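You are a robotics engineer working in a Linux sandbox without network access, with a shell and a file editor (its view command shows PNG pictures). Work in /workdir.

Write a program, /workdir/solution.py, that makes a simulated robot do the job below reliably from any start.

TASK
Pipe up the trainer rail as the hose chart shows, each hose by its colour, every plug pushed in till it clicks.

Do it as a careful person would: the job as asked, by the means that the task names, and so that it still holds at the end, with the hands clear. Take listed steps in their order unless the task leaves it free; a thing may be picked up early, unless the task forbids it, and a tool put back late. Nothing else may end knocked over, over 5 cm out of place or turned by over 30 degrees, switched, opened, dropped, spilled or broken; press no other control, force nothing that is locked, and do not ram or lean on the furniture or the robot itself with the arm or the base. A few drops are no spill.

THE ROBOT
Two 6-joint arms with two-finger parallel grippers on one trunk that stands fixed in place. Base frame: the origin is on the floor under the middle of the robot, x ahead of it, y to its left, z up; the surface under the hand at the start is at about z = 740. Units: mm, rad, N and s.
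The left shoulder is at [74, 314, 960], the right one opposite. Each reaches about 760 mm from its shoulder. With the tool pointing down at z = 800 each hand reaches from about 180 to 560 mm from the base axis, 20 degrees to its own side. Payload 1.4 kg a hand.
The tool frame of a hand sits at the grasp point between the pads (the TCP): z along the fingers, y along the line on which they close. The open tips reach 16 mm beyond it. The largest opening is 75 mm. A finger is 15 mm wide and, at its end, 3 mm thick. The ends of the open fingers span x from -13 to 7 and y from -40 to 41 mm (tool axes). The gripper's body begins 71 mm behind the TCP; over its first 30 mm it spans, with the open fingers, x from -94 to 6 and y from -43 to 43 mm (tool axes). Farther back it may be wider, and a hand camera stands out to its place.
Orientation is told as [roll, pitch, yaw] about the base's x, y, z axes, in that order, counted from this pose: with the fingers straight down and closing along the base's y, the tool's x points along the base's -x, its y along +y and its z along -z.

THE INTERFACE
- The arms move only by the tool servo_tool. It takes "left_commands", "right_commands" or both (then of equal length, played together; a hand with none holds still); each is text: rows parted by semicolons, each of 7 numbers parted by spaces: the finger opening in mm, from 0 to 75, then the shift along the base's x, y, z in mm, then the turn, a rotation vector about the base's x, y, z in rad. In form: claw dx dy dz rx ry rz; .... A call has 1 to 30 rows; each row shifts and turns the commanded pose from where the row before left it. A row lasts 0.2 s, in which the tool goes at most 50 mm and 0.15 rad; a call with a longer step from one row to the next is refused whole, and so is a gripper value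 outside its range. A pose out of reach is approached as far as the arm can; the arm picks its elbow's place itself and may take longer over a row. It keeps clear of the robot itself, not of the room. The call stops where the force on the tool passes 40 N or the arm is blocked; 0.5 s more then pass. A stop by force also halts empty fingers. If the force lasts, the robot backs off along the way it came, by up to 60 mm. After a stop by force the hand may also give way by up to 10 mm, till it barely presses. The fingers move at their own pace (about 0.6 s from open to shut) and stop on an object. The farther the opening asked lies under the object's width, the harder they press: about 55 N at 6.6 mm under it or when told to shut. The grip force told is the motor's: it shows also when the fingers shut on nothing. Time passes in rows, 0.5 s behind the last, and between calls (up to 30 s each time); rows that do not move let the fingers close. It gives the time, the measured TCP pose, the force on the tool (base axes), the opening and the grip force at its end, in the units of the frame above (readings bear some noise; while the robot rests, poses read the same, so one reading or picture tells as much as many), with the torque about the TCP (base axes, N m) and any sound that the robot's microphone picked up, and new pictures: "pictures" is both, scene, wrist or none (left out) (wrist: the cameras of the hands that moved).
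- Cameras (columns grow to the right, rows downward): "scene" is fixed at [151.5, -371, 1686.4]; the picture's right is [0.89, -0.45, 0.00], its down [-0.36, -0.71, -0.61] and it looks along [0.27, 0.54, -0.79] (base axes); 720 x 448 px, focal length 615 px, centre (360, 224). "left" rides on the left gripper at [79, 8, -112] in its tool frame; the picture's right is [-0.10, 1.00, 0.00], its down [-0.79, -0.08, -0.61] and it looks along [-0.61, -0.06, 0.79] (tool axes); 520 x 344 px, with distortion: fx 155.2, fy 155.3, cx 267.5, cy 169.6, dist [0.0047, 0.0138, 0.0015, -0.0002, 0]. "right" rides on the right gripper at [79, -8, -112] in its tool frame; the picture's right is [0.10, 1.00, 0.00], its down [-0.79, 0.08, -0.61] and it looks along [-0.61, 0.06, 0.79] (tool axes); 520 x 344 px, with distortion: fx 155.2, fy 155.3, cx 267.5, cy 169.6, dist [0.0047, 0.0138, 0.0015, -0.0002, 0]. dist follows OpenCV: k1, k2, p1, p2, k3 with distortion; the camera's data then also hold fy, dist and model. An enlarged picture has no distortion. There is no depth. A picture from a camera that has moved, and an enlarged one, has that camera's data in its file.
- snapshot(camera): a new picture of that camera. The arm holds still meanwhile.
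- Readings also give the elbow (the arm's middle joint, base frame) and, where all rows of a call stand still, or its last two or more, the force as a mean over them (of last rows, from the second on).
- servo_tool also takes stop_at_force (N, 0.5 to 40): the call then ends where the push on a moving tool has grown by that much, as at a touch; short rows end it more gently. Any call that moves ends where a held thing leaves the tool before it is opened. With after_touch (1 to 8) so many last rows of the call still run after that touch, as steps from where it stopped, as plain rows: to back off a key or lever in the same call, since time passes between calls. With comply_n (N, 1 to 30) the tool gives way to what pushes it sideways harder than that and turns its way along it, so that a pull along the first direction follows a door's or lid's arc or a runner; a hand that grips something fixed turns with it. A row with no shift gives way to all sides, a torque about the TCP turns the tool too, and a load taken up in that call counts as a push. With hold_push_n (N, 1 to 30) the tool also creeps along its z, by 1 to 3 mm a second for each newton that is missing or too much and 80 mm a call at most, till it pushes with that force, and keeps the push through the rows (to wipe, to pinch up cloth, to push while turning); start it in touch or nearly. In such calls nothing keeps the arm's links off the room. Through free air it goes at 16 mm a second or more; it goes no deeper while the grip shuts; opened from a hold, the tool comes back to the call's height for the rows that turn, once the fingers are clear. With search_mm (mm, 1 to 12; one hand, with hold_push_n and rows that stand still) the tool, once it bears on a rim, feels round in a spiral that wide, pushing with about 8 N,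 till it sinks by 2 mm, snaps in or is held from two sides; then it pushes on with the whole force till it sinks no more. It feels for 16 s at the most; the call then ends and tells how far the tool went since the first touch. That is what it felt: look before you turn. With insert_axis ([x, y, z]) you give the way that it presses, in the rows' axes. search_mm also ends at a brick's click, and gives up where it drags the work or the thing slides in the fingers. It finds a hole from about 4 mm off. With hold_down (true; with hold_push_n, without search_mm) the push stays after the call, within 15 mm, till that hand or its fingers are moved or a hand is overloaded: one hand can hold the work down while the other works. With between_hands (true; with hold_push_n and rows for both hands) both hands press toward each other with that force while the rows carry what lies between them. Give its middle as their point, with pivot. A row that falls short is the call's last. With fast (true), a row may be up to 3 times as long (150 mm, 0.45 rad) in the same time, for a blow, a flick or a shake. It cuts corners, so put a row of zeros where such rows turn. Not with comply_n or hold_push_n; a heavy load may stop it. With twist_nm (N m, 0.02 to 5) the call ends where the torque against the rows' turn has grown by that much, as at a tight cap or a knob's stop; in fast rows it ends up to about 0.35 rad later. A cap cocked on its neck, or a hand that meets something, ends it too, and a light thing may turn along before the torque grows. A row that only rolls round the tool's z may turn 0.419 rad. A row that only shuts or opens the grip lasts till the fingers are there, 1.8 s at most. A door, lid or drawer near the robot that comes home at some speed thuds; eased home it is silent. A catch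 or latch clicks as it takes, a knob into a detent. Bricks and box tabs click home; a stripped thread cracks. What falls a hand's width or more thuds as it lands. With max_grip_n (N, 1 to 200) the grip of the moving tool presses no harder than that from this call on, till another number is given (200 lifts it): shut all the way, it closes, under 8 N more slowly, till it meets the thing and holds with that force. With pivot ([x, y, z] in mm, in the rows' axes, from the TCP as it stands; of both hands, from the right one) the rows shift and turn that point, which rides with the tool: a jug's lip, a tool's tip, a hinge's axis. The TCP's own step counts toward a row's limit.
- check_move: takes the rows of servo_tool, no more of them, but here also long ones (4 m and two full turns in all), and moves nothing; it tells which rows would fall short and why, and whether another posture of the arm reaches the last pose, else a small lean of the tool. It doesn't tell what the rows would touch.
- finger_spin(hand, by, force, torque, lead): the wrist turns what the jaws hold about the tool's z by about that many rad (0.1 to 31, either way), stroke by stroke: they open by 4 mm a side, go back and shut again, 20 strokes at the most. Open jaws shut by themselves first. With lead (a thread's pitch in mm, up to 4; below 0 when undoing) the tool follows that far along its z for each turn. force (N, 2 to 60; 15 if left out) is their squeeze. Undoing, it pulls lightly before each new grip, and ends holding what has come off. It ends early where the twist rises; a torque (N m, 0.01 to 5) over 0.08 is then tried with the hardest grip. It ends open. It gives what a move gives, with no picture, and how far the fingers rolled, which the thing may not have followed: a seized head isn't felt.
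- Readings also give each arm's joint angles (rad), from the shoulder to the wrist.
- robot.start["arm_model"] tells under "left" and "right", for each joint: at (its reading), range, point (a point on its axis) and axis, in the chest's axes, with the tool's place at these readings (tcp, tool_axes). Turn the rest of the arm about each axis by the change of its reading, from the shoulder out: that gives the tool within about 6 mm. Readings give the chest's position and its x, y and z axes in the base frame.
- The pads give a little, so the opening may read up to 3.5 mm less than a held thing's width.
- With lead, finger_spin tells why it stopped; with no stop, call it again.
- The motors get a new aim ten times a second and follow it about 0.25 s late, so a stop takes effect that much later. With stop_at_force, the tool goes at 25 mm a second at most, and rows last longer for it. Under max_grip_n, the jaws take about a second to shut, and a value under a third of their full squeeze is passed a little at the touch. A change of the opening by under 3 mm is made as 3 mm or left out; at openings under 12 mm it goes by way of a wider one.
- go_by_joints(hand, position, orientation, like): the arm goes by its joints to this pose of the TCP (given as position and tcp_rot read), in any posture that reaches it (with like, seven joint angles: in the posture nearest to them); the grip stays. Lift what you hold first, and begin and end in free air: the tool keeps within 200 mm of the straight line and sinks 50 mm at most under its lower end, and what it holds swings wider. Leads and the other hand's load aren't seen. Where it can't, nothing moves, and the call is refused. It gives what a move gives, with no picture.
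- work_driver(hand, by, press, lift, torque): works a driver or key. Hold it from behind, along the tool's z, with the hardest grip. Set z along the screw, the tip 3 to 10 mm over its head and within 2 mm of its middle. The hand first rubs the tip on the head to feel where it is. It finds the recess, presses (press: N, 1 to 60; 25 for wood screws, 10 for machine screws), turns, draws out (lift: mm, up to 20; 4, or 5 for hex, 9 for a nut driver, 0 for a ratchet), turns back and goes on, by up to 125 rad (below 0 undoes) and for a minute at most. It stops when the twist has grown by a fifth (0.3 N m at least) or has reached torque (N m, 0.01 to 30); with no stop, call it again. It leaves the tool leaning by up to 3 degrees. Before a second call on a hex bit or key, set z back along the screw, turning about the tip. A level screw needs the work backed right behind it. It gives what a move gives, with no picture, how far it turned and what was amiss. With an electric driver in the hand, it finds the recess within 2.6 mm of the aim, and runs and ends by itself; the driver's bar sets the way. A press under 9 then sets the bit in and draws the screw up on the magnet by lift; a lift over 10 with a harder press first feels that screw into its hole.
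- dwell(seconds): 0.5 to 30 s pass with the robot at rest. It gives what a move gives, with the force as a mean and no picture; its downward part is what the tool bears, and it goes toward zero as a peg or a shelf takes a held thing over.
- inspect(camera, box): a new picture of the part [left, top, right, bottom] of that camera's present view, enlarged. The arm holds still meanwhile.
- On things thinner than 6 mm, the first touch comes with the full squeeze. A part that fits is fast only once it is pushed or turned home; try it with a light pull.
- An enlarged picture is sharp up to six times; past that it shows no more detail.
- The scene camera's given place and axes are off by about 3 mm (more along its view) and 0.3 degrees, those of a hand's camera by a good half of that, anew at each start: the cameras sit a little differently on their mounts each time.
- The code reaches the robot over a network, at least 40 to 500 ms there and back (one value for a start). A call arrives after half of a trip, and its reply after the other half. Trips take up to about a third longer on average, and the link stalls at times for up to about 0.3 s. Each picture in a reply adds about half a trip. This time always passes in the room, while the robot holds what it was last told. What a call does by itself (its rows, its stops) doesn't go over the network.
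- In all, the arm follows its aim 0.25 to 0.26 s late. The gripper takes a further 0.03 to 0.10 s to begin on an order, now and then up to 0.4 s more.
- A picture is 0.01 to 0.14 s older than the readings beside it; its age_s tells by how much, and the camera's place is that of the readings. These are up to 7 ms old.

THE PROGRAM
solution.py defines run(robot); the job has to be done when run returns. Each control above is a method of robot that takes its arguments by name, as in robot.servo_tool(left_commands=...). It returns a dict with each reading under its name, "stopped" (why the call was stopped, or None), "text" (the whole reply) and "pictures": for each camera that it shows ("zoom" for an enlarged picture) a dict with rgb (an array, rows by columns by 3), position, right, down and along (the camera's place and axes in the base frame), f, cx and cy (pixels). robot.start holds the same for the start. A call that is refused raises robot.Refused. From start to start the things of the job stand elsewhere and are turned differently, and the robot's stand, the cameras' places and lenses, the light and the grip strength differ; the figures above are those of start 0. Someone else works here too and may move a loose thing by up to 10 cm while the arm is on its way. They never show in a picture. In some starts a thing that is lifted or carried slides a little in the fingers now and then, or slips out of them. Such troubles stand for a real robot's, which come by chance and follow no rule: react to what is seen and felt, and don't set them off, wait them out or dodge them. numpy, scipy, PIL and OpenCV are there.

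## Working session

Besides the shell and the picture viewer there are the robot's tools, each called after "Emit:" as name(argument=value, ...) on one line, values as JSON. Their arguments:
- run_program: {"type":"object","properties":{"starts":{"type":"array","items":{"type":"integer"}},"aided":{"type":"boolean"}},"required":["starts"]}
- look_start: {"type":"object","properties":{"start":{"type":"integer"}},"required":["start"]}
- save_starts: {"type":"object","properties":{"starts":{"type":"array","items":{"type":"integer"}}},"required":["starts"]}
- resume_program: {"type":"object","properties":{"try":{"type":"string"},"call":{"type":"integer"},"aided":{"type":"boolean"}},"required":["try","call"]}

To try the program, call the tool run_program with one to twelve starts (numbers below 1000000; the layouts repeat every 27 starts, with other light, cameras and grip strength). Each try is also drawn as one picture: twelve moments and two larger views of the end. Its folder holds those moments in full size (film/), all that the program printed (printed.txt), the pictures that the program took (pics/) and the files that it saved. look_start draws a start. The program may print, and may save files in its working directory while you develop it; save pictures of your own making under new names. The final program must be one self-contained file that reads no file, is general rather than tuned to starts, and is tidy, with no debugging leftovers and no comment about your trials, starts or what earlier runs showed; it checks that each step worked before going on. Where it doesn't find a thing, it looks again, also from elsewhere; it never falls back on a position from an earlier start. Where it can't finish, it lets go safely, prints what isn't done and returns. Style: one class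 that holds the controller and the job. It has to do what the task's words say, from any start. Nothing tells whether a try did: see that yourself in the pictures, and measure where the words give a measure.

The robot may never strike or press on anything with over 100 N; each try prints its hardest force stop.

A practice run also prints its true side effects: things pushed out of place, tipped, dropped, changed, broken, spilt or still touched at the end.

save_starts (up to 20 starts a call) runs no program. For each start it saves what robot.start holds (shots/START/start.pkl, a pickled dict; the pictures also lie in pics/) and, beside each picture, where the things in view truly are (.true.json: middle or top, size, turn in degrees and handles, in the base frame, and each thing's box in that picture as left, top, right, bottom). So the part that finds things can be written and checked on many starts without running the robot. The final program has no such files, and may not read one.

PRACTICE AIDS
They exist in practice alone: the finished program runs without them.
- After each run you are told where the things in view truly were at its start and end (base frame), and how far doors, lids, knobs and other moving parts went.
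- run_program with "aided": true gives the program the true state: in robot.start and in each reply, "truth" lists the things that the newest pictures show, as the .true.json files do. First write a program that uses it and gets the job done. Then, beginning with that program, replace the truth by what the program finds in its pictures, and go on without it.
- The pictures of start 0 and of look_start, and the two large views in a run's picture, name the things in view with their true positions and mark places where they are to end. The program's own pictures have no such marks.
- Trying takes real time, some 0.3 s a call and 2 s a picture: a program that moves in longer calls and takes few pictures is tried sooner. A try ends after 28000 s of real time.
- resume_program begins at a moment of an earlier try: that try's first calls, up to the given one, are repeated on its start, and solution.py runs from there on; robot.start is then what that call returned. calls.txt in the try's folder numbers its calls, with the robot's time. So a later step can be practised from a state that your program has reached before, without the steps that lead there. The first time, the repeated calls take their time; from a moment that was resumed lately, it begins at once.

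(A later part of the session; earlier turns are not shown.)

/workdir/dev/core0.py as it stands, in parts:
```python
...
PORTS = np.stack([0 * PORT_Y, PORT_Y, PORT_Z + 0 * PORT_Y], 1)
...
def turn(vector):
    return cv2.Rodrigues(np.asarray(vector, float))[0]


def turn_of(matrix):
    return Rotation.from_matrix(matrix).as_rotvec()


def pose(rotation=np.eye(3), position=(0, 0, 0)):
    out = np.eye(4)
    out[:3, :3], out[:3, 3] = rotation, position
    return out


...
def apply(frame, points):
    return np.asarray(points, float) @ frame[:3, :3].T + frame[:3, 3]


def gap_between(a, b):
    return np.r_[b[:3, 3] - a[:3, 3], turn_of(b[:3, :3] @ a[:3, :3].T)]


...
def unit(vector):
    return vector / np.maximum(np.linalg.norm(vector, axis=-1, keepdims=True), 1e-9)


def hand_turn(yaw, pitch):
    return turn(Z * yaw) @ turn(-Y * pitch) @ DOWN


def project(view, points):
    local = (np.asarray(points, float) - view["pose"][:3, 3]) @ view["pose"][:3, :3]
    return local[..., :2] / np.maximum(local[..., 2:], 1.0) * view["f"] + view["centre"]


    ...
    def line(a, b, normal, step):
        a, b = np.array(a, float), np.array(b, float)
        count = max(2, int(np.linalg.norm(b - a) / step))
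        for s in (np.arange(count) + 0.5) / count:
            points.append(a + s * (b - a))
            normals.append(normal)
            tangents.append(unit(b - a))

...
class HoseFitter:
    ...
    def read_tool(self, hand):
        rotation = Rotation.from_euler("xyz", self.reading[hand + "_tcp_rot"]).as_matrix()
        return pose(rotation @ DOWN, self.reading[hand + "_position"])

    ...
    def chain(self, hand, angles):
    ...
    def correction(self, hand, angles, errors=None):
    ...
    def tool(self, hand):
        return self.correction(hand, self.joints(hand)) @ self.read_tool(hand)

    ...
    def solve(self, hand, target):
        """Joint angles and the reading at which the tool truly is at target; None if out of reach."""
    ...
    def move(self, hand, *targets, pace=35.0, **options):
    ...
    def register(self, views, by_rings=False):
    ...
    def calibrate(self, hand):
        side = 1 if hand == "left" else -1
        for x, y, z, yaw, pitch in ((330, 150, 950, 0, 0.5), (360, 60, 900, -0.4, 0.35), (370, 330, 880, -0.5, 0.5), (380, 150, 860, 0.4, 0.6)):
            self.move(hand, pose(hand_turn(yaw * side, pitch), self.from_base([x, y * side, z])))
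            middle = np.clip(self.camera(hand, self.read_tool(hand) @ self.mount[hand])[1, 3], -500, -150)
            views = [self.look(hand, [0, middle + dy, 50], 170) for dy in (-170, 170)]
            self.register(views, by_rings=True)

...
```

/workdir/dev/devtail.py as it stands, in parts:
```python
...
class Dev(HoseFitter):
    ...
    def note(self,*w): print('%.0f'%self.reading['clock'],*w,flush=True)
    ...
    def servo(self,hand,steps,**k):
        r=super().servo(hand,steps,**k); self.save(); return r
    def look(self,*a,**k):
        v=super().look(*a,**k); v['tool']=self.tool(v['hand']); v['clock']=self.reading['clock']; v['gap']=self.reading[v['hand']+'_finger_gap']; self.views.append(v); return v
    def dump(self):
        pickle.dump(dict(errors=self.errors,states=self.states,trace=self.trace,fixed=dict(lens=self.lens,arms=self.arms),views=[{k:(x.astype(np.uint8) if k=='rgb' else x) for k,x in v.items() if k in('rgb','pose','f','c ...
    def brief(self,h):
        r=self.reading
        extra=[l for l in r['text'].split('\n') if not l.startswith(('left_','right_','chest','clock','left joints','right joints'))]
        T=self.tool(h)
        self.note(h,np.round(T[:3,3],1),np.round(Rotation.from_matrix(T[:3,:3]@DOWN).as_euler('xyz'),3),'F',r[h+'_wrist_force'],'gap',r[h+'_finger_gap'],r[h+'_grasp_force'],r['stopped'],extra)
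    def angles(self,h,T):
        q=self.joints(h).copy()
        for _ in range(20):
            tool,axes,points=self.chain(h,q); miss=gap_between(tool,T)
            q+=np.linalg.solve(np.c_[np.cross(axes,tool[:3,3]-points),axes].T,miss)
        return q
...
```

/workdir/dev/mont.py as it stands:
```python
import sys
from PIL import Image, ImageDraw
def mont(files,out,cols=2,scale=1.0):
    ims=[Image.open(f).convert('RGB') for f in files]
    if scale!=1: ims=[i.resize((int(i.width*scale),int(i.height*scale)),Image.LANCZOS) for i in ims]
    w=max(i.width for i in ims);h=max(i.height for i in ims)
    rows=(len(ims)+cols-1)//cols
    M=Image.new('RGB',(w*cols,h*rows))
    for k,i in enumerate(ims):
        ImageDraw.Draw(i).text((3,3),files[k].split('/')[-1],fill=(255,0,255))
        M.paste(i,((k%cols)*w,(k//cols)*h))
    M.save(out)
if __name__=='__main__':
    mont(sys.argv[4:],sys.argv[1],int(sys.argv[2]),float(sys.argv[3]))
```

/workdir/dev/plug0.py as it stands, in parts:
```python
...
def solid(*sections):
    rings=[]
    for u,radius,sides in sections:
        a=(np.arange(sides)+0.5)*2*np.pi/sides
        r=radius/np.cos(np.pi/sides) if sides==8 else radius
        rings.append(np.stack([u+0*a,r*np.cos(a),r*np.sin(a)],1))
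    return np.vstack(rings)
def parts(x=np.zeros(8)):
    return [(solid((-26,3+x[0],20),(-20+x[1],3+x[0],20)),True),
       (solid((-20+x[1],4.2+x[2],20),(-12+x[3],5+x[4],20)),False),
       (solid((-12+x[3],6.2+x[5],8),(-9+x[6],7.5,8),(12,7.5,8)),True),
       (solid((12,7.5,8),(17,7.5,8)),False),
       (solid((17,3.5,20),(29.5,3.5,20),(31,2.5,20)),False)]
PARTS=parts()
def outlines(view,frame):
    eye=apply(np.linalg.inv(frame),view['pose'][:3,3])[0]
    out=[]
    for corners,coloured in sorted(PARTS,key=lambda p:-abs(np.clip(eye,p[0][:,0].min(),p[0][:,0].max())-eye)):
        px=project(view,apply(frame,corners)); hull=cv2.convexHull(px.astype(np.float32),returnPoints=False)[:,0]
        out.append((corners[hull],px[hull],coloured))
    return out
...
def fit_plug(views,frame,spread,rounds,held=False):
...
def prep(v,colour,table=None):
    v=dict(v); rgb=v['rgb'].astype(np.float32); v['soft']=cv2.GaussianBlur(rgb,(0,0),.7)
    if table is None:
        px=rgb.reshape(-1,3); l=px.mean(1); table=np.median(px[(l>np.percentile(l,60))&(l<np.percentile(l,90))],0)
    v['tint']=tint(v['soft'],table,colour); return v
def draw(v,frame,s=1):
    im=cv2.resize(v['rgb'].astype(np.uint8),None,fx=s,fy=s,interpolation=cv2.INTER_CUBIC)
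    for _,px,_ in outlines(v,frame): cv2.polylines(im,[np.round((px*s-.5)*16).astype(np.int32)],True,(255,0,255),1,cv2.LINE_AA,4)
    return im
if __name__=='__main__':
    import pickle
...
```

View /workdir/start0/pics/000_scene.png

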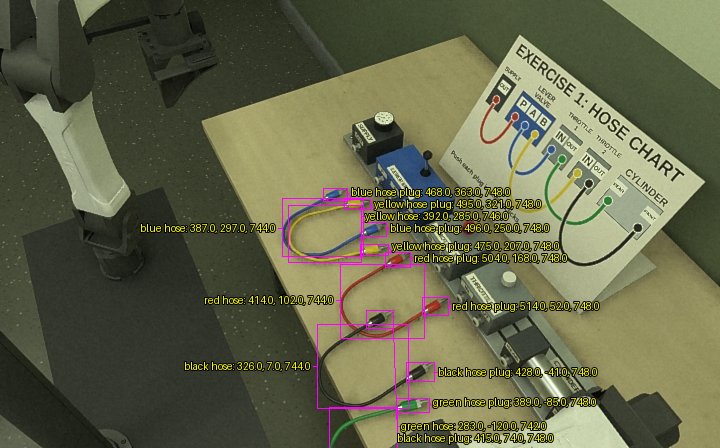

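```bash
cd /workdir/dev; cat > exp3.py <<'EOF'

import sys; sys.path.insert(0,'/workdir/dev')
import plug0
plug0.PARTS=plug0.parts(np.array([0,-0.4,-0.1,0.3,0,0.1,-0.5,0]))
def run(robot):
    s=Dev(robot,resume='007_start4')
    try:
        h='left'; P=0.5; port=PORTS[3]
        G=pose(hand_turn(0,P).T,[7.6,-1,8])
        def see(tag,width=130):
            nonlocal G
            v=s.look(h,port-[10,0,0],width); s.register([v]); v=plug0.prep(v,'yellow')
            F,H,m,n=plug0.fit_plug([v],s.tool(h)@G,np.diag([2,2,2,.05,.05,.05])**2,(2,1,.5,.3,.3),True)
            G=np.linalg.inv(s.tool(h))@F
            s.note(tag,'tip',np.round(apply(F,[31,0,0])-port,2),np.round(turn_of(F[:3,:3]),3),'G',np.round(G[:3,3],2),len(m),n)
            return F
        def tip(): return apply(s.tool(h)@G,[31,0,0])-port
        def goal(x): return pose(position=port+[x-31,0,0])@np.linalg.inv(G)
        see('a')
        s.move(h,goal(-5),pace=15); print(np.round(tip(),2)); see('b')
        for k in range(4):
            if np.hypot(*tip()[1:])<0.7: break
            s.servo(h,[np.r_[0,-tip()[1:],0,0,0]]); print(np.round(tip(),2))
        s.servo(h,[[3,0,0,0,0,0]]*4); print(np.round(tip(),2)); s.brief(h); see('c')
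        s.servo(h,[[3,0,0,0,0,0]]*2); print(np.round(tip(),2)); s.brief(h); see('d')
        if tip()[0]<2: return
        K=np.array([80,80,80,10,10,10.])
        q0=s.angles(h,s.aim[h]); tool,axes,points=s.chain(h,q0)
        C=np.linalg.inv(s.correction(h,q0)); p=apply(C,port); d=C[:3,:3]@X
        dq=np.cross(axes,p-points)@d/1000/K; print('dq',np.round(dq,4),np.round(q0,2))
        for f in (3,6,9,12,15,18,21,24):
            T=s.chain(h,q0+f*dq)[0]; s.servo(h,[gap_between(s.aim[h],T)/2]*2)
            qa=s.angles(h,s.aim[h]); qm=s.angles(h,s.read_tool(h)); s.trace.append((qa,qm,s.reading[h+'_wrist_force'],s.reading[h+'_ft_torque']))
            print(f,np.round(tip(),2),np.round(1000*(qa-qm))); s.brief(h)
            if s.reading['stopped'] or 'click' in s.reading['text']: break
        print(s.reading['text']); print({k:v for k,v in s.reading.items() if 'sound' in k or 'heard' in k}, list(s.reading))
        see('e')
        T=s.chain(h,q0)[0]; s.servo(h,[gap_between(s.aim[h],T)/5]*5); s.brief(h); see('f')
    finally: s.dump()
EOF
cat core0.py devtail.py exp3.py > ../solution.py
```

```text
(no output)
```

Emit:
resume_program(try="007_start4", call=24)

```text
start 4: the program ran to its end; ended at 27 s after 8 calls; force stops 0; side effects: yellow hose a is still touched; picture: runs/008_start4/film.png
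truly, at the start (base frame, mm): red hose middle [364.0, 77.0, 744.0]; red hose plug middle [440.0, 159.0, 748.0], turned -74.0 degrees; red hose plug middle [472.0, 47.0, 748.0], turned -74.0 degrees; blue hose middle [348.0, 461.0, 744.0]; blue hose plug middle [458.0, 476.0, 748.0], turned -113.0 degrees; blue hose plug middle [412.0, 370.0, 748.0], turned -113.0 degrees; yellow hose middle [325.0, 254.0, 744.0]; yellow hose plug middle [420.0, 312.0, 748.0], turned -90.0 degrees; yellow hose plug middle [420.0, 196.0, 748.0], turned -90.0 degrees; green hose middle [419.0, -154.0, 744.0]; green hose plug middle [497.0, -74.0, 748.0], turned -76.0 degrees; green hose plug middle [526.0, -187.0, 748.0], turned -75.0 degrees; black hose middle [371.0, -103.0, 746.0]; black hose plug middle [447.0, -21.0, 748.0], turned -73.0 degrees; black hose plug middle [478.0, -132.0, 748.0], turned -74.0 degrees
truly, at the end (base frame, mm): red hose middle [364.0, 77.0, 744.0]; red hose plug middle [440.0, 159.0, 748.0], turned -74.0 degrees; red hose plug middle [472.0, 47.0, 748.0], turned -74.0 degrees; blue hose middle [348.0, 461.0, 744.0]; blue hose plug middle [458.0, 476.0, 748.0], turned -113.0 degrees; blue hose plug middle [412.0, 370.0, 748.0], turned -113.0 degrees; yellow hose middle [393.0, 213.0, 758.0]; yellow hose plug middle [516.0, 230.0, 781.0], turned -90.0 degrees; yellow hose plug middle [452.0, 178.0, 748.0], turned -74.0 degrees; green hose middle [419.0, -154.0, 744.0]; green hose plug middle [497.0, -74.0, 748.0], turned -76.0 degrees; green hose plug middle [526.0, -187.0, 748.0], turned -75.0 degrees; black hose middle [371.0, -103.0, 746.0]; black hose plug middle [447.0, -21.0, 748.0], turned -73.0 degrees; black hose plug middle [478.0,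 -132.0, 748.0], turned -74.0 degrees; hose chart middle [812.0, 132.0, 873.0], turned -101.0 degrees
22 register left [-0.2 -0.5  0.4] [ 0.05  0.07 -0.04] 83 91
22 a tip [-28.01  -2.13   2.17] [0.001 0.038 0.003] G [ 5.35 -0.48  7.23] 63 68
[-6.04 -1.44  0.39]
24 register left [-0.2 -0.5  0.2] [-0.02  0.1  -0.07] 68 79
24 b tip [-7.06 -1.76  0.06] [0.008 0.009 0.002] G [ 6.06 -0.2   6.94] 64 68
[-5.75  0.26  0.14]
[-4.24  1.08 -0.56]
26 left [ -33.3 -198.9   50.6] [ 0.008 -0.502 -0.007] F [-4.7, 1.3, 3.0] gap 14.1 57.2 None []
26 register left [-0.5 -0.6  0.6] [ 0.    0.14 -0.01] 63 70
26 c tip [-4.71  0.3   0.09] [ 0.013  0.039 -0.001] G [ 5.82 -0.35  6.5 ] 64 68
[-3.95  0.67  0.22]
27 left [ -32.7 -199.    51.5] [ 0.009 -0.481 -0.011] F [-6.1, -0.3, 5.4] gap 14.1 57.1 None []
27 register left [-0.2 -0.4  0.5] [ 0.01  0.06 -0.02] 63 70
27 d tip [-4.64  0.29  0.2 ] [ 0.017  0.06  -0.005] G [ 6.44 -0.25  6.55] 64 68
```

```bash
cd /workdir; ls runs/008_start4/pics; python3 dev/mont.py dev/m.png 2 1.6 runs/008_start4/pics/*zoom.png
```

```text
030_zoom.json
030_zoom.png
032_zoom.json
032_zoom.png
035_zoom.json
035_zoom.png
038_zoom.json
038_zoom.png
```

View /workdir/dev/m.png

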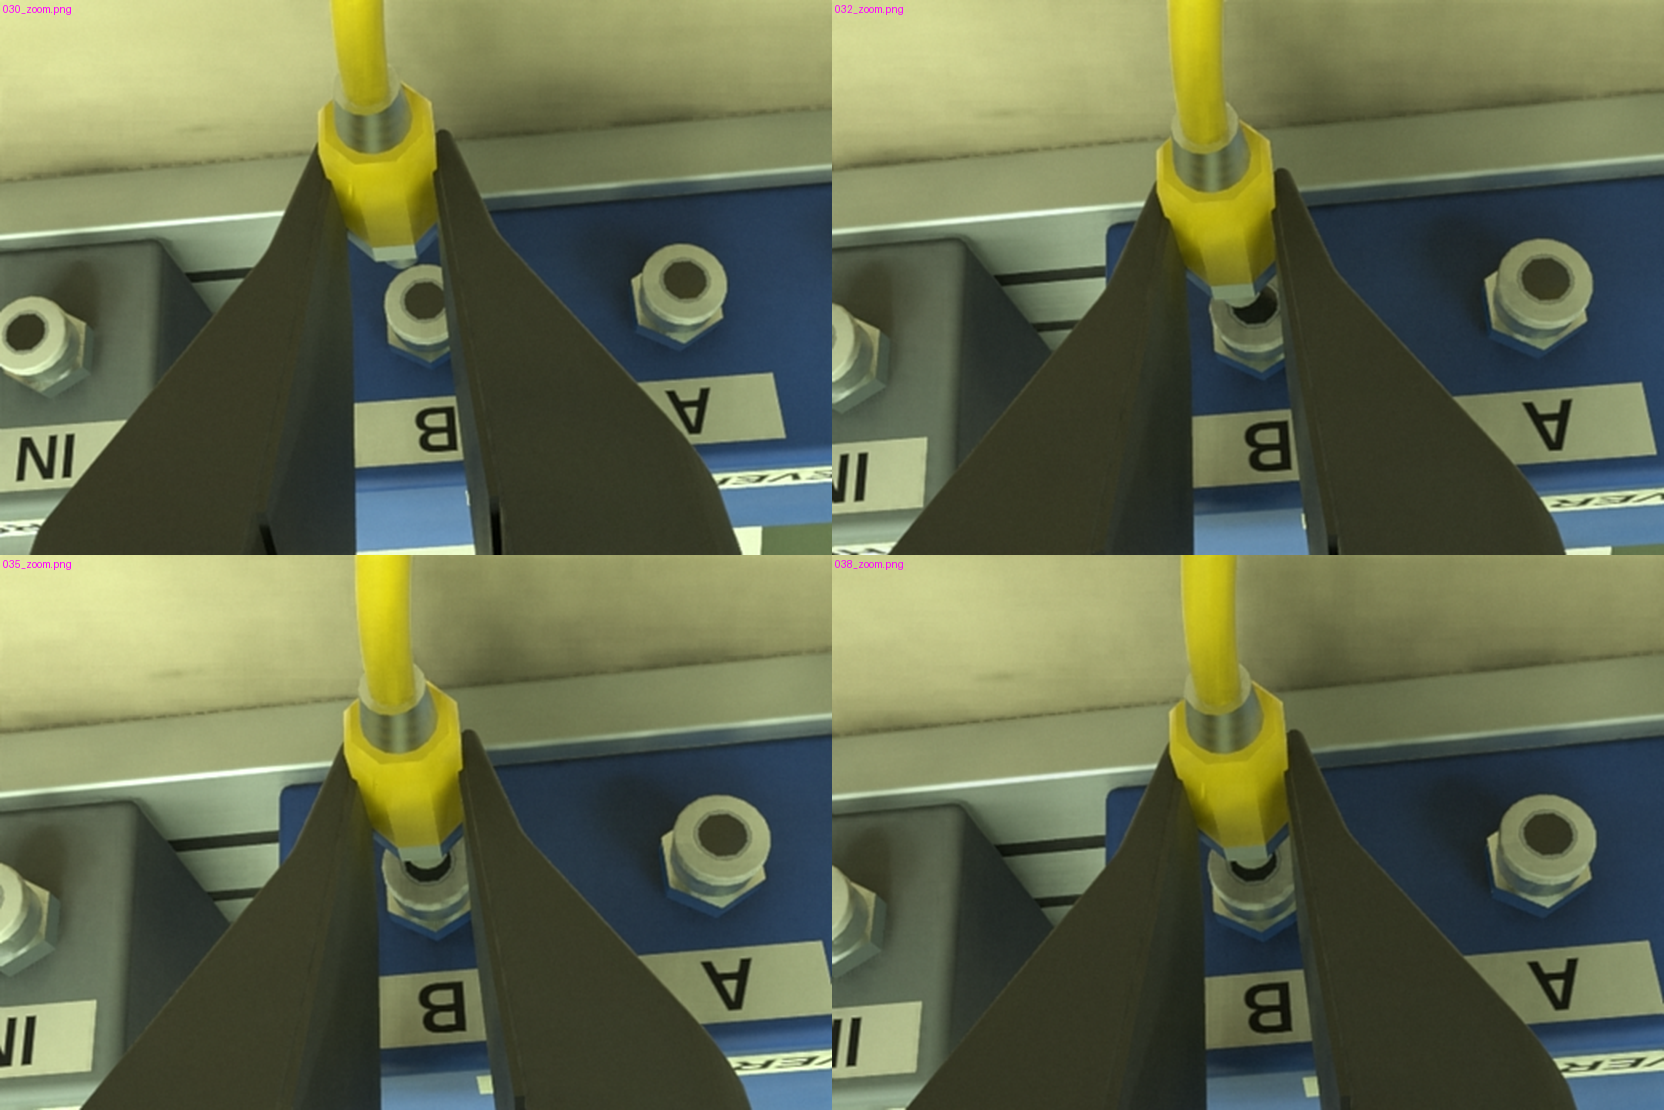

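```bash
cd /workdir; tail -12 runs/008_start4/calls.txt; cd dev; cat > exp4.py <<'EOF'

import sys; sys.path.insert(0,'/workdir/dev')
def run(robot):
    s=Dev(robot,resume='008_start4')
    try:
        h='right'; port=PORTS[3]
        s.calibrate(h); s.note(np.round(s.errors[:4],3))
        for p,yaw,P in (([-60,-400,110],1.2,0.5),([-45,-350,70],1.45,0.6),([-30,-330,70],1.6,0.6)):
            T=pose(hand_turn(yaw,P),p); print(s.solve(h,T)[0])
            s.move(h,T); 
            vs=[s.look(h,[20,-330,40],260),s.look(h,port-[20,0,0],87)]; s.register(vs)
        s.look('left',port,130)
    finally: s.dump()
EOF
cat core0.py devtail.py exp4.py > ../solution.py
```

```text
21 18.3 s inspect
22 21.3 s servo_tool
23 21.3 s inspect
24 22.4 s servo_tool
25 22.4 s inspect
26 23.7 s servo_tool
27 23.8 s inspect
28 24.6 s servo_tool
29 26.0 s servo_tool
30 26.0 s inspect
31 27.1 s servo_tool
32 27.1 s inspect
```

```bash
cd /workdir/dev; sed -i 's/(\[-45,-350,70\],1.45,0.6),(\[-30,-330,70\],1.6,0.6)/([-50,-350,75],1.4,0.6),([-45,-320,60],1.45,0.7)/' exp4.py; cat core0.py devtail.py exp4.py > ../solution.py
```

```text
(no output)
```

Emit:
resume_program(try="008_start4", call=32)

```text
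start 4: the program ran to its end; ended at 43 s after 22 calls; force stops 0; side effects: yellow hose a is still touched; picture: runs/009_start4/film.png
truly, at the start (base frame, mm): red hose middle [364.0, 77.0, 744.0]; red hose plug middle [440.0, 159.0, 748.0], turned -74.0 degrees; red hose plug middle [472.0, 47.0, 748.0], turned -74.0 degrees; blue hose middle [348.0, 461.0, 744.0]; blue hose plug middle [458.0, 476.0, 748.0], turned -113.0 degrees; blue hose plug middle [412.0, 370.0, 748.0], turned -113.0 degrees; yellow hose middle [325.0, 254.0, 744.0]; yellow hose plug middle [420.0, 312.0, 748.0], turned -90.0 degrees; yellow hose plug middle [420.0, 196.0, 748.0], turned -90.0 degrees; green hose middle [419.0, -154.0, 744.0]; green hose plug middle [497.0, -74.0, 748.0], turned -76.0 degrees; green hose plug middle [526.0, -187.0, 748.0], turned -75.0 degrees; black hose middle [371.0, -103.0, 746.0]; black hose plug middle [447.0, -21.0, 748.0], turned -73.0 degrees; black hose plug middle [478.0, -132.0, 748.0], turned -74.0 degrees
truly, at the end (base frame, mm): red hose middle [364.0, 77.0, 744.0]; red hose plug middle [440.0, 159.0, 748.0], turned -74.0 degrees; red hose plug middle [472.0, 47.0, 748.0], turned -74.0 degrees; blue hose middle [348.0, 461.0, 744.0]; blue hose plug middle [458.0, 476.0, 748.0], turned -113.0 degrees; blue hose plug middle [412.0, 370.0, 748.0], turned -113.0 degrees; yellow hose middle [393.0, 213.0, 758.0]; yellow hose plug middle [516.0, 230.0, 781.0], turned -91.0 degrees; yellow hose plug middle [452.0, 178.0, 748.0], turned -74.0 degrees; green hose middle [419.0, -154.0, 744.0]; green hose plug middle [497.0, -74.0, 748.0], turned -76.0 degrees; green hose plug middle [526.0, -187.0, 748.0], turned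 -75.0 degrees; black hose middle [371.0, -103.0, 746.0]; black hose plug middle [447.0, -21.0, 748.0], turned -73.0 degrees; hose chart middle [812.0, 132.0, 873.0], turned -101.0 degrees
30 rings 11 [np.int64(7), np.int64(7), np.int64(7)]
30 register right [-1.  -7.  -1.7] [-1.24  0.99  0.43] 317 321
32 rings 8 [np.int64(7), np.int64(7), np.int64(1)]
32 register right [-0.2  0.1 -0.9] [-0.2  -0.01 -0.15] 293 299
34 rings 5 [np.int64(5), np.int64(5), np.int64(3)]
34 register right [-0.2  0.3  0.8] [ 0.09 -0.21  0.19] 187 201
37 rings 6 [np.int64(5), np.int64(5), np.int64(1)]
37 register right [ 0.6  0.2 -0.4] [ 0.04 -0.02 -0.05] 248 249
37 [ 5.43684e+02  4.23918e+02  7.39186e+02 -1.20000e-02]
[ 0.62957334  0.84067803  1.16334337  0.68085616  1.30701422 -0.49343464]
40 register right [-0.2 -1.2 -0.9] [-0.19 -0.18 -0.22] 396 403
[ 0.6634883   1.02588764  0.98010672  0.6405542   1.17524538 -0.62412714]
42 register right [-0.5  0.5  0.4] [-0.1  -0.08  0.  ] 320 334
[ 0.67457658  1.10625428  0.92369496  0.54264964  1.09687049 -0.62204331]
43 register right [ 0.4 -0.6 -0.2] [-0.1  -0.02 -0.1 ] 296 323
```

```bash
cd /workdir; python3 dev/mont.py dev/m.png 2 1.6 $(ls runs/009_start4/pics/*zoom.png | tail -7 | head -6)
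```

```text
(no output)
```

View /workdir/dev/m.png

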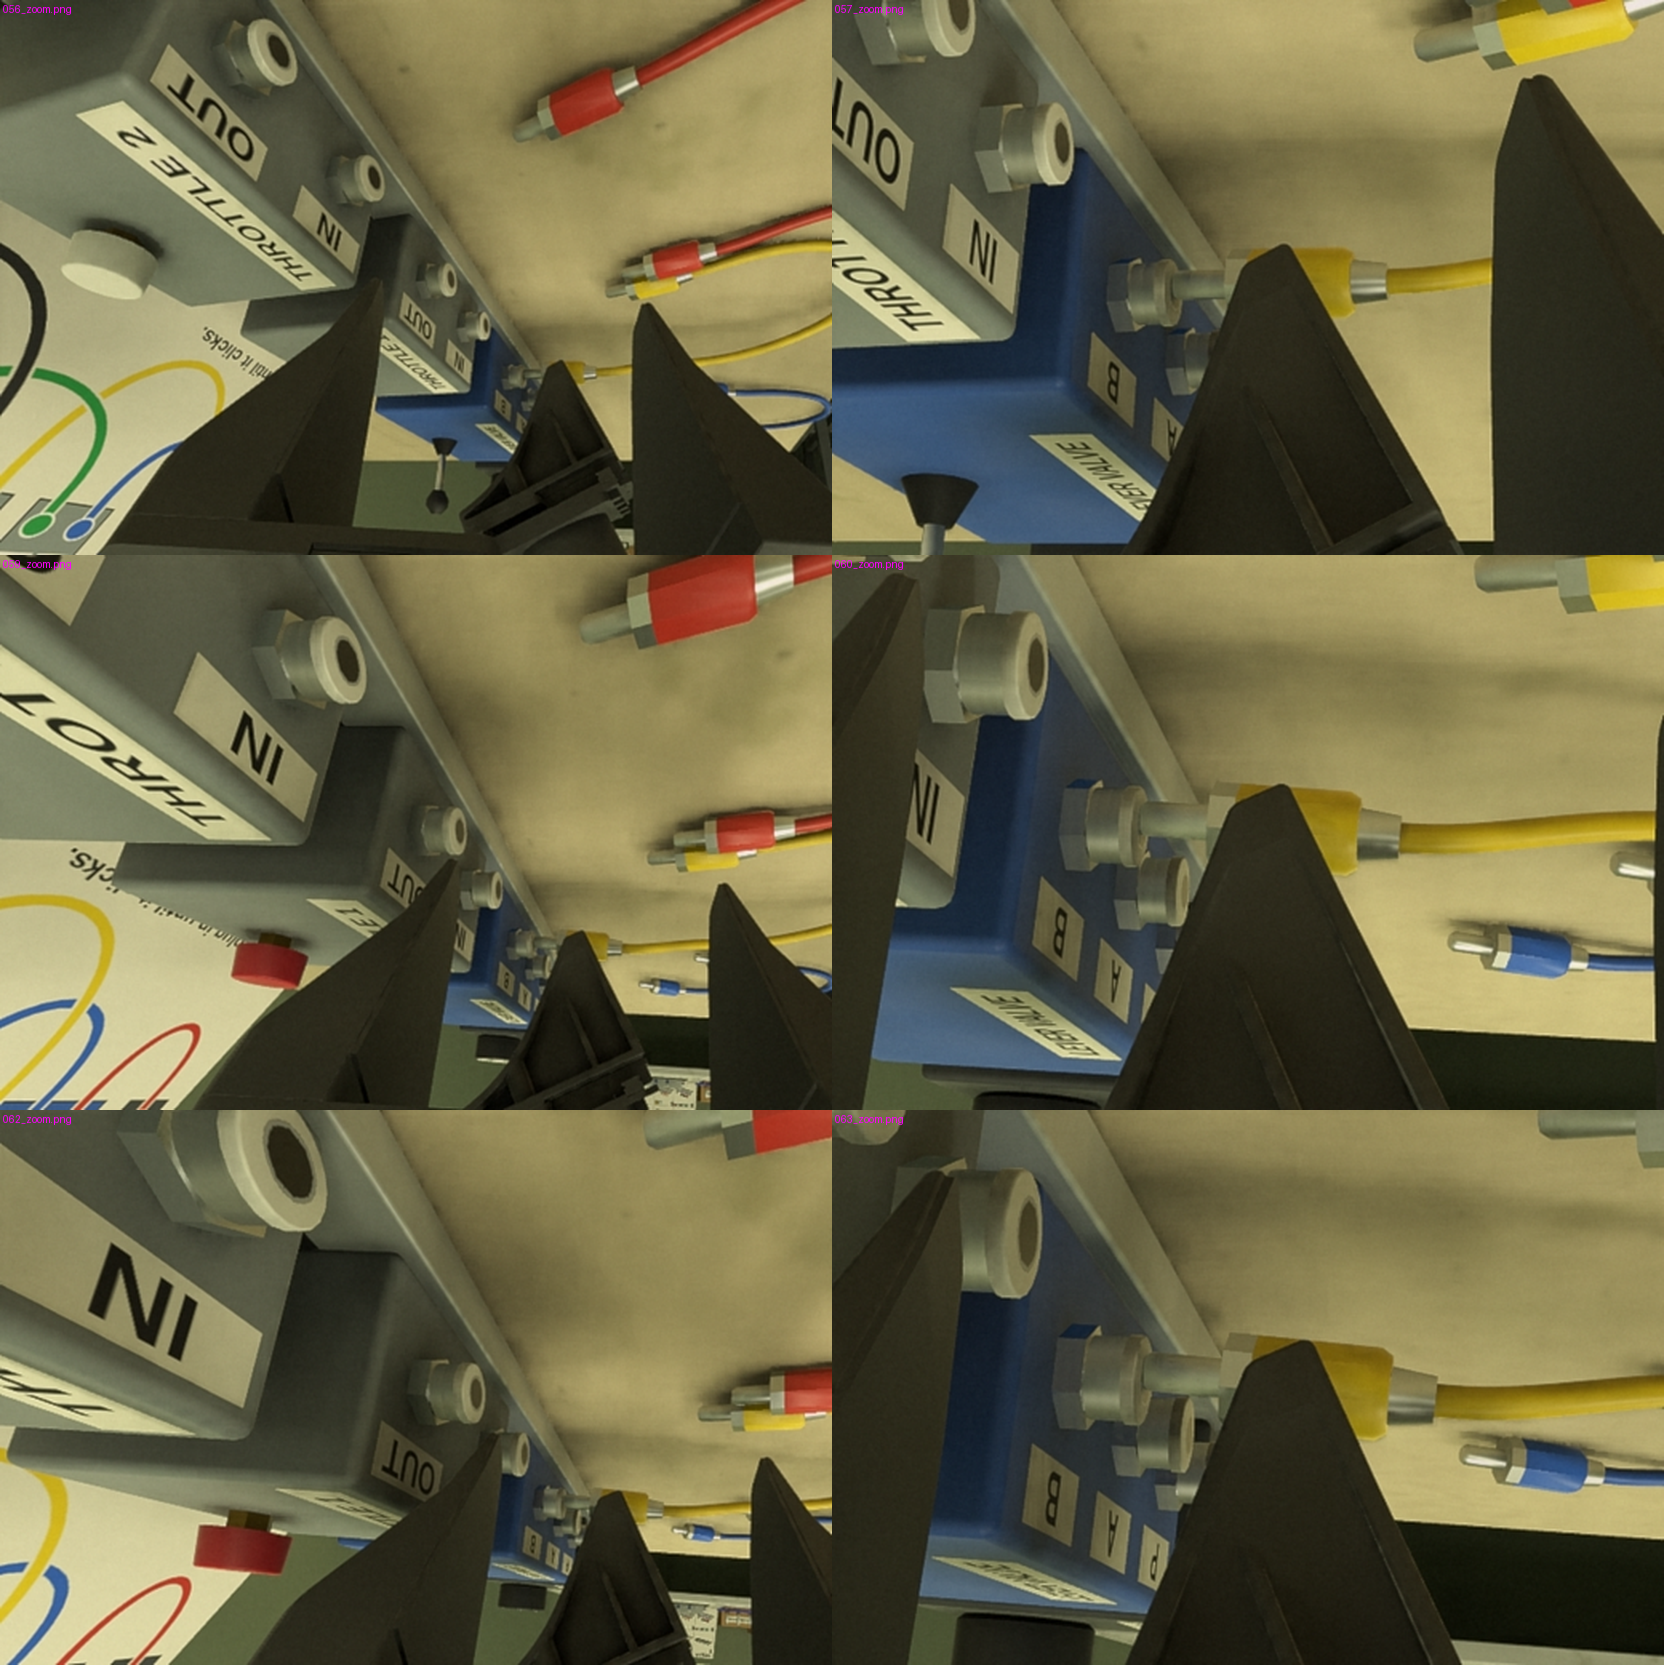

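```bash
cd /workdir/dev; cat > pc1.py <<'EOF'
import pickle, plug0
from plug0 import *
plug0.PARTS=parts(np.array([0,-0.4,-0.1,0.3,0,0.1,-0.5,0]))
D=pickle.load(open('../runs/009_start4/views.pkl','rb')); V=[prep(v,'yellow') for v in D['views']]
for v in V: v['grey']=cv2.GaussianBlur(v['rgb'][...,:2].astype(np.float32).mean(2),(0,0),.7)
print(len(V))
def rect(v,o,a,b,w,h,s):
    i,j=np.meshgrid((np.arange(w*s)+.5)/s,(np.arange(h*s)+.5)/s)
    P=np.array(o,float)+i[...,None]*a+j[...,None]*b
    g=(project(v,P)-.5).astype(np.float32)
    im=cv2.remap(v['rgb'],g[...,0],g[...,1],cv2.INTER_CUBIC)
    im=np.clip(im*1.3,0,255).astype(np.uint8)
    for k in range(0,w,5): cv2.line(im,(k*s,0),(k*s,12),(255,0,255),1); cv2.putText(im,'%d'%(np.dot(o,a)+k),(k*s+2,24),0,.4,(255,255,255))
    for k in range(0,h,2): cv2.line(im,(0,k*s),(12,k*s),(255,0,255),1); cv2.putText(im,'%d'%(abs(np.dot(o,b)+k)),(14,k*s+4),0,.4,(255,255,255))
    return im
ims=[]
for k in (9,11,13):
    v=V[k]; print(np.round(v['pose'][:3,3],1))
    ims.append(rect(v,[-60,-200,55],X,-Z,80,26,20))
cv2.imwrite('m.png',np.vstack(ims)[...,::-1])
EOF
python3 pc1.py
```

```text
15
[ -97.4 -519.5  171.4]
[ -64.2 -477.   125.8]
[ -52.9 -453.3   97.4]
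```

View /workdir/dev/m.png

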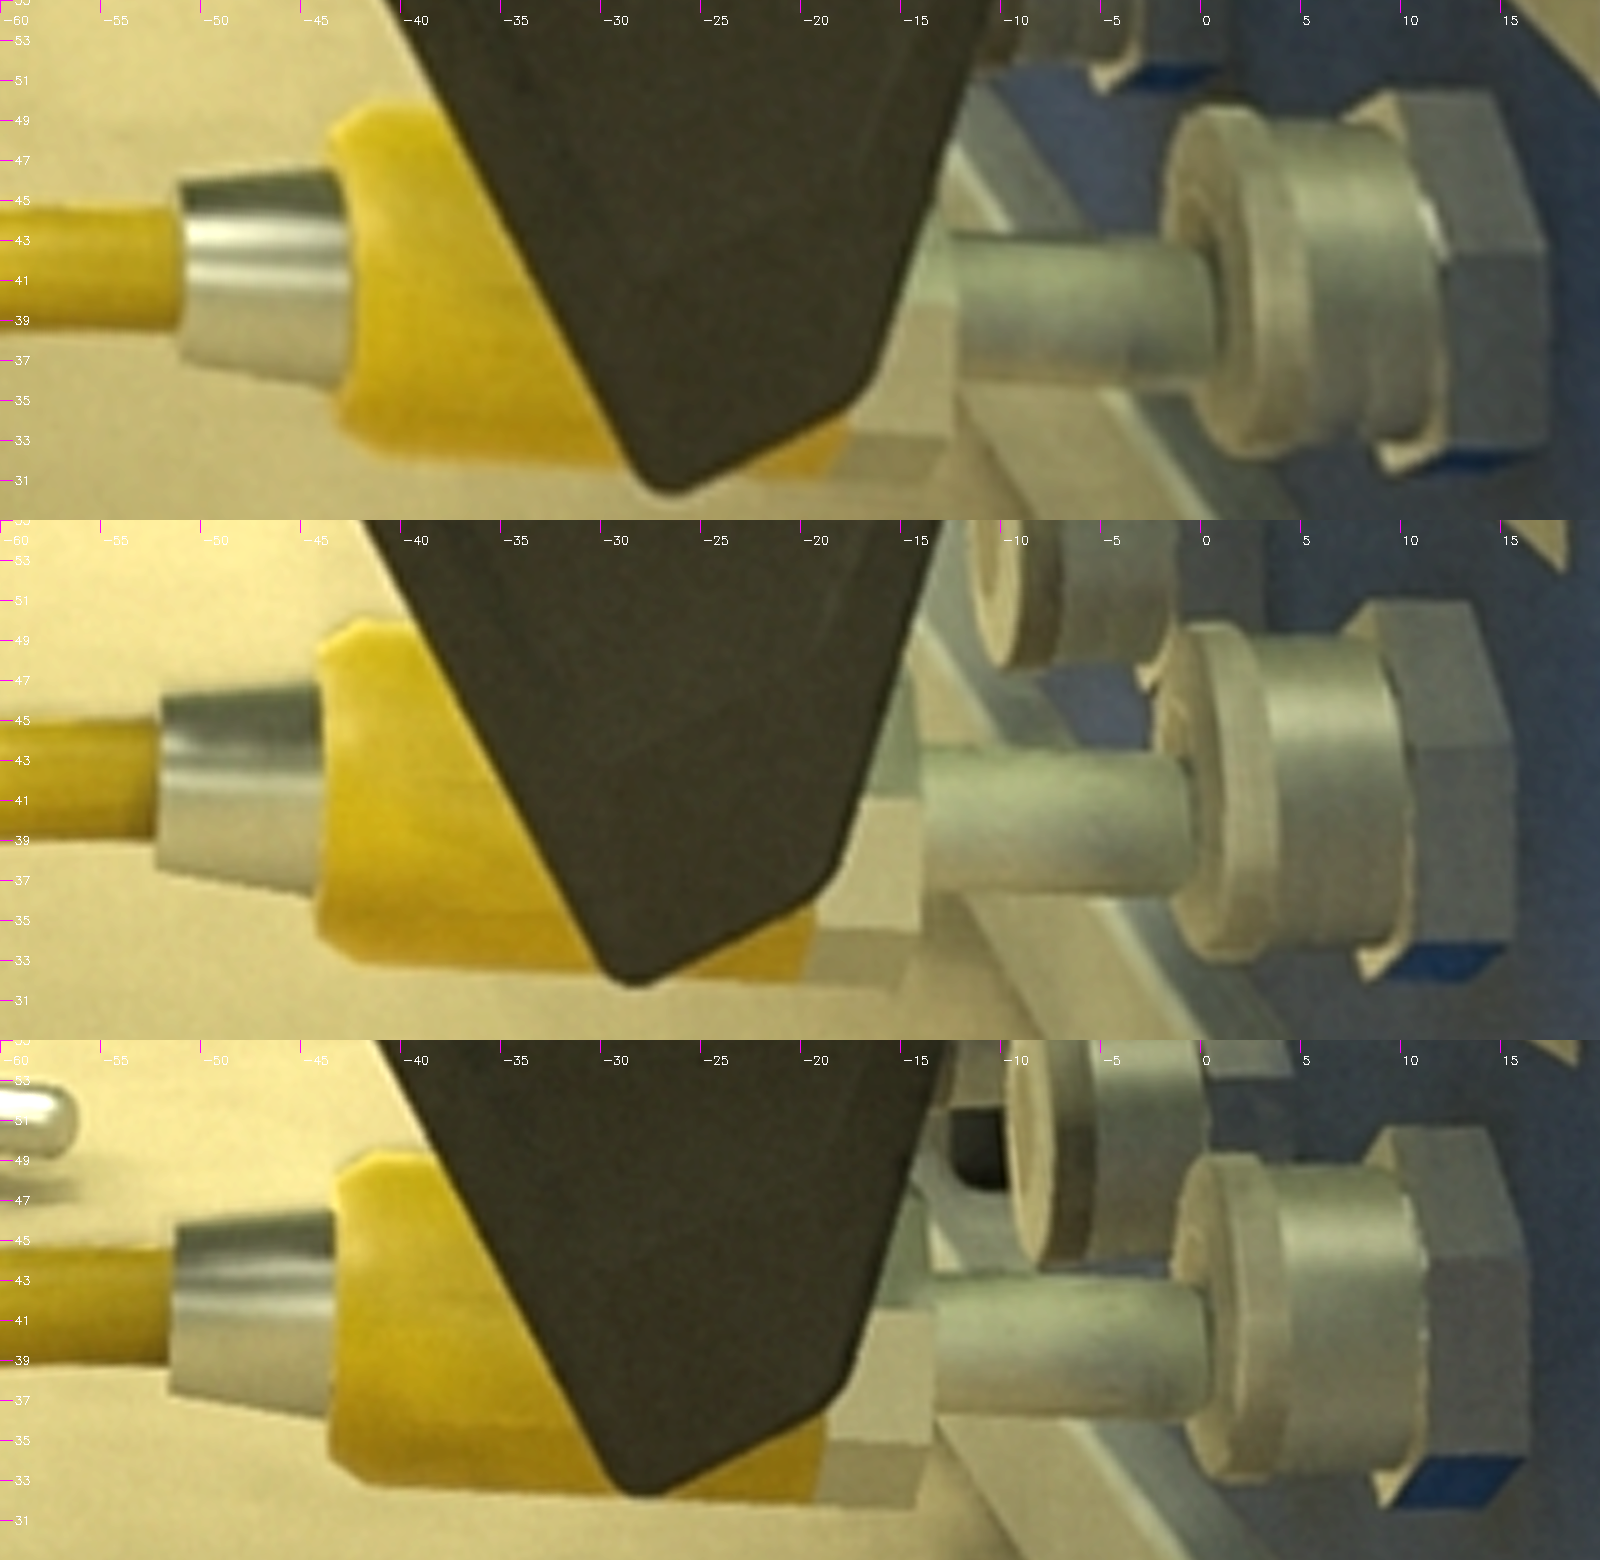

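```bash
cd /workdir/dev; cat > pc2.py <<'EOF'
import pickle, plug0
from plug0 import *
from scipy.optimize import minimize
def parts2(x):
    R,rc,lc,f1,f2,hr=x
    return [(solid((-26,hr,20),(-20,hr,20)),True),
       (solid((-20,f2,20),(-12,f1,20)),False),
       (solid((-12,rc,8),(-12+lc,R,8),(12,R,8)),True),
       (solid((12,R,8),(17,R,8)),False),
       (solid((17,3.5,20),(30.7,3.5,20),(32,2.4,20)),False)]
x0=np.array([7.6,6.5,2,5.2,4.2,3])
plug0.PARTS=parts2(x0)
D=pickle.load(open('../runs/009_start4/views.pkl','rb')); V=[prep(v,'yellow') for v in D['views']]
D6=pickle.load(open('../runs/006_start4/views.pkl','rb')); V6=[prep(v,'yellow') for v in D6['views']]
sp=np.diag([5,5,5,.1,.1,.1])**2; R=(2,1,.5,.3,.3)
def show(tag,F,H,m,n): print(tag,'tip',np.round(apply(F,[32,0,0]),2),np.round(turn_of(F[:3,:3]),3),np.round(np.sqrt(np.diag(np.linalg.inv(H))),3),len(m),n,np.round(np.median(abs(m)),3))
F0=pose(turn([0,.04,0]),[-31.6,-200,41])
r=fit_plug([V[14]],F0,sp,R,True); show('held',*r); Fh=r[0]
for k in (9,11,13): show(k,*fit_plug([V[k]],F0,np.diag([3,.1,3,.01,.1,.01])**2,R,False))
FL=pose(position=[-132,-113.7,7.5]); Fs={}
for ks in ([8],[9],[10],[8,9,10]):
    r=fit_plug([V6[k] for k in ks],FL,sp,(3,)+R); show(ks,*r); Fs[ks[0]]=Fs.get(ks[0],r[0])
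def crop(v,F,s=4,w=130):
    im=draw(v,F,s); c=(project(v,F[:3,3])*s).astype(int); im=np.pad(im,((400,400),(400,400),(0,0))); return im[c[1]:c[1]+800,c[0]+100:c[0]+700]
cv2.imwrite('m.png',np.hstack([crop(V[14],Fh,5),crop(V6[10],Fs[10],3),crop(V6[9],Fs[9],4)])[...,::-1])
EOF
python3 pc2.py
```

```text
held tip [  -0.36 -199.23   39.46] [ 0.014  0.044 -0.002] [0.59  0.079 0.341 0.027 0.006 0.004] 62 68 0.049
9 tip [   0.8  -200.1    39.25] [-0.     0.043 -0.003] [0.372 1.93  0.847 0.133 0.008 0.02 ] 57 94 0.102
11 tip [-2.0000e-01 -2.0001e+02  3.9480e+01] [ 0.     0.047 -0.   ] [0.18  1.41  0.486 0.124 0.011 0.031] 58 95 0.092
13 tip [   0.54 -200.13   39.26] [-0.     0.043 -0.004] [0.078 0.966 0.255 0.084 0.007 0.017] 61 96 0.068
[8] tip [ -97.93 -115.77    5.71] [0.015 0.022 0.003] [0.488 0.046 0.439 0.015 0.007 0.002] 105 106 0.052
[9] tip [ -97.81 -115.76    5.57] [0.018 0.021 0.003] [0.475 0.045 0.429 0.014 0.006 0.002] 100 106 0.028
[10] tip [ -98.18 -116.      5.06] [0.01  0.019 0.004] [0.474 0.044 0.3   0.015 0.005 0.003] 96 101 0.024
[8, 9, 10] tip [ -96.66 -115.85    4.87] [0.043 0.01  0.005] [0.245 0.028 0.212 0.01  0.004 0.002] 301 315 0.089
```

View /workdir/dev/m.png

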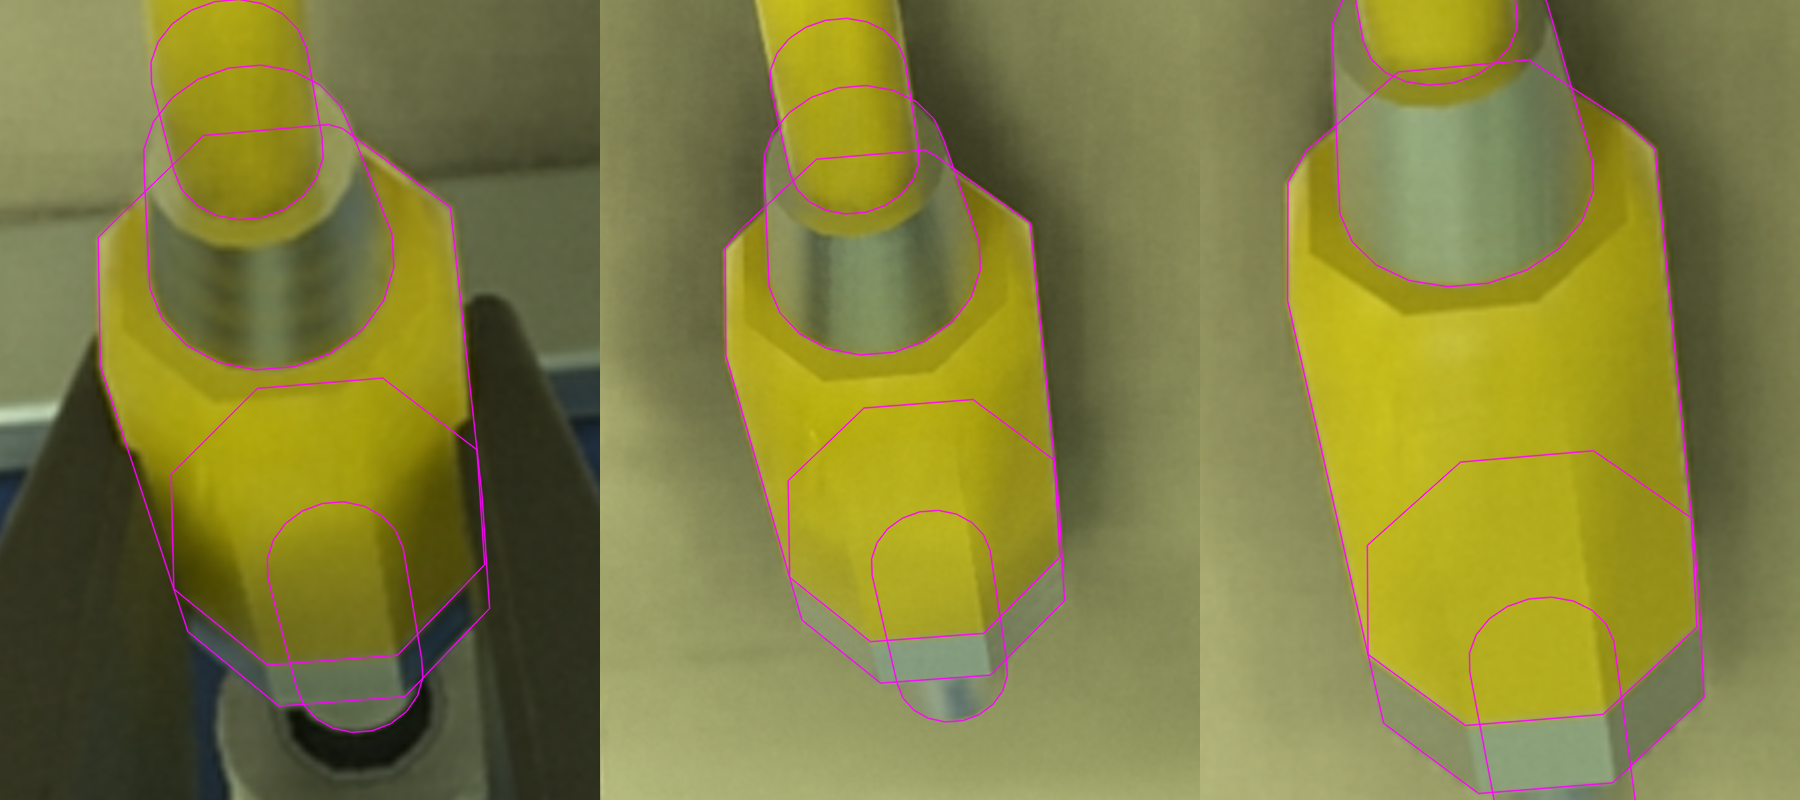

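```bash
cd /workdir/dev; python3 - <<'EOF'
s=open('plug0.py').read()
a=s.index('def parts'); b=s.index('def outlines')
s=s[:a]+'''PARTS=[(solid((-26,4.2,20),(-20,4.2,20)),False),
       (solid((-20,4.2,20),(-12,5.2,20)),False),
       (solid((-12,6.5,8),(-10,7.6,8),(12,7.6,8)),True),
       (solid((12,7.6,8),(17,7.6,8)),False),
       (solid((17,3.5,20),(30.7,3.5,20),(32,2.4,20)),False)][1:]
'''+s[b:s.index("if __name__")]
open('plug0.py','w').write(s)
EOF
cat > exp3.py <<'EOF'

import sys; sys.path.insert(0,'/workdir/dev')
import plug0
def run(robot):
    s=Dev(robot,resume='008_start4')
    try:
        h='left'; P=0.5; port=PORTS[3]
        G=pose(hand_turn(0,P).T,[3,-.3,8.5])
        def see(tag,width=130):
            nonlocal G
            v=s.look(h,port-[10,0,0],width); s.register([v]); v=plug0.prep(v,'yellow')
            F,H,m,n=plug0.fit_plug([v],s.tool(h)@G,np.diag([2,2,2,.05,.05,.05])**2,(2,1,.5,.3,.3),True)
            G=np.linalg.inv(s.tool(h))@F
            s.note(tag,'tip',np.round(apply(F,[32,0,0])-port,2),np.round(turn_of(F[:3,:3]),3),'G',np.round(G[:3,3],2),len(m),n,s.reading[h+'_wrist_force'])
            return F
        def tip(): return apply(s.tool(h)@G,[32,0,0])-port
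        see('a')
        for k in range(10):
            if tip()[0]>2.5: break
            d=-unit(tip()[1:])*1.5
            s.servo(h,[np.r_[-1.5 if k<4 else 0,d,0,0,0]]); print(np.round(tip(),2)); see(k)
        if tip()[0]<2: return
        K=np.array([80,80,80,10,10,10.])
        F=s.tool(h)@G
        q0=s.angles(h,s.solve(h,pose(position=port+[tip()[0]+3-32,0,0])@np.linalg.inv(G))[1]); tool,axes,points=s.chain(h,q0)
        C=np.linalg.inv(s.correction(h,q0)); p=apply(C,port); d=C[:3,:3]@X
        dq=np.cross(axes,p-points)@d/1000/K; print('dq',np.round(dq,4),np.round(q0,2))
        for f in (3,6,9,12,15,18,21,24):
            T=s.chain(h,q0+f*dq)[0]; s.servo(h,[gap_between(s.aim[h],T)/2]*2)
            qa=s.angles(h,s.aim[h]); qm=s.angles(h,s.read_tool(h)); s.trace.append((qa,qm,s.reading[h+'_wrist_force'],s.reading[h+'_ft_torque']))
            print(f,np.round(tip(),2),np.round(1000*(qa-qm))); s.brief(h)
            if s.reading['stopped'] or 'click' in s.reading['text']: break
        print(s.reading['text']); print({k:v for k,v in s.reading.items() if 'sound' in k or 'heard' in k}, list(s.reading))
        see('e')
        T=s.chain(h,q0)[0]; s.servo(h,[gap_between(s.aim[h],T)/5]*5); s.brief(h); see('f')
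    finally: s.dump()
EOF
cat core0.py devtail.py exp3.py > ../solution.py
```

```text
(no output)
```

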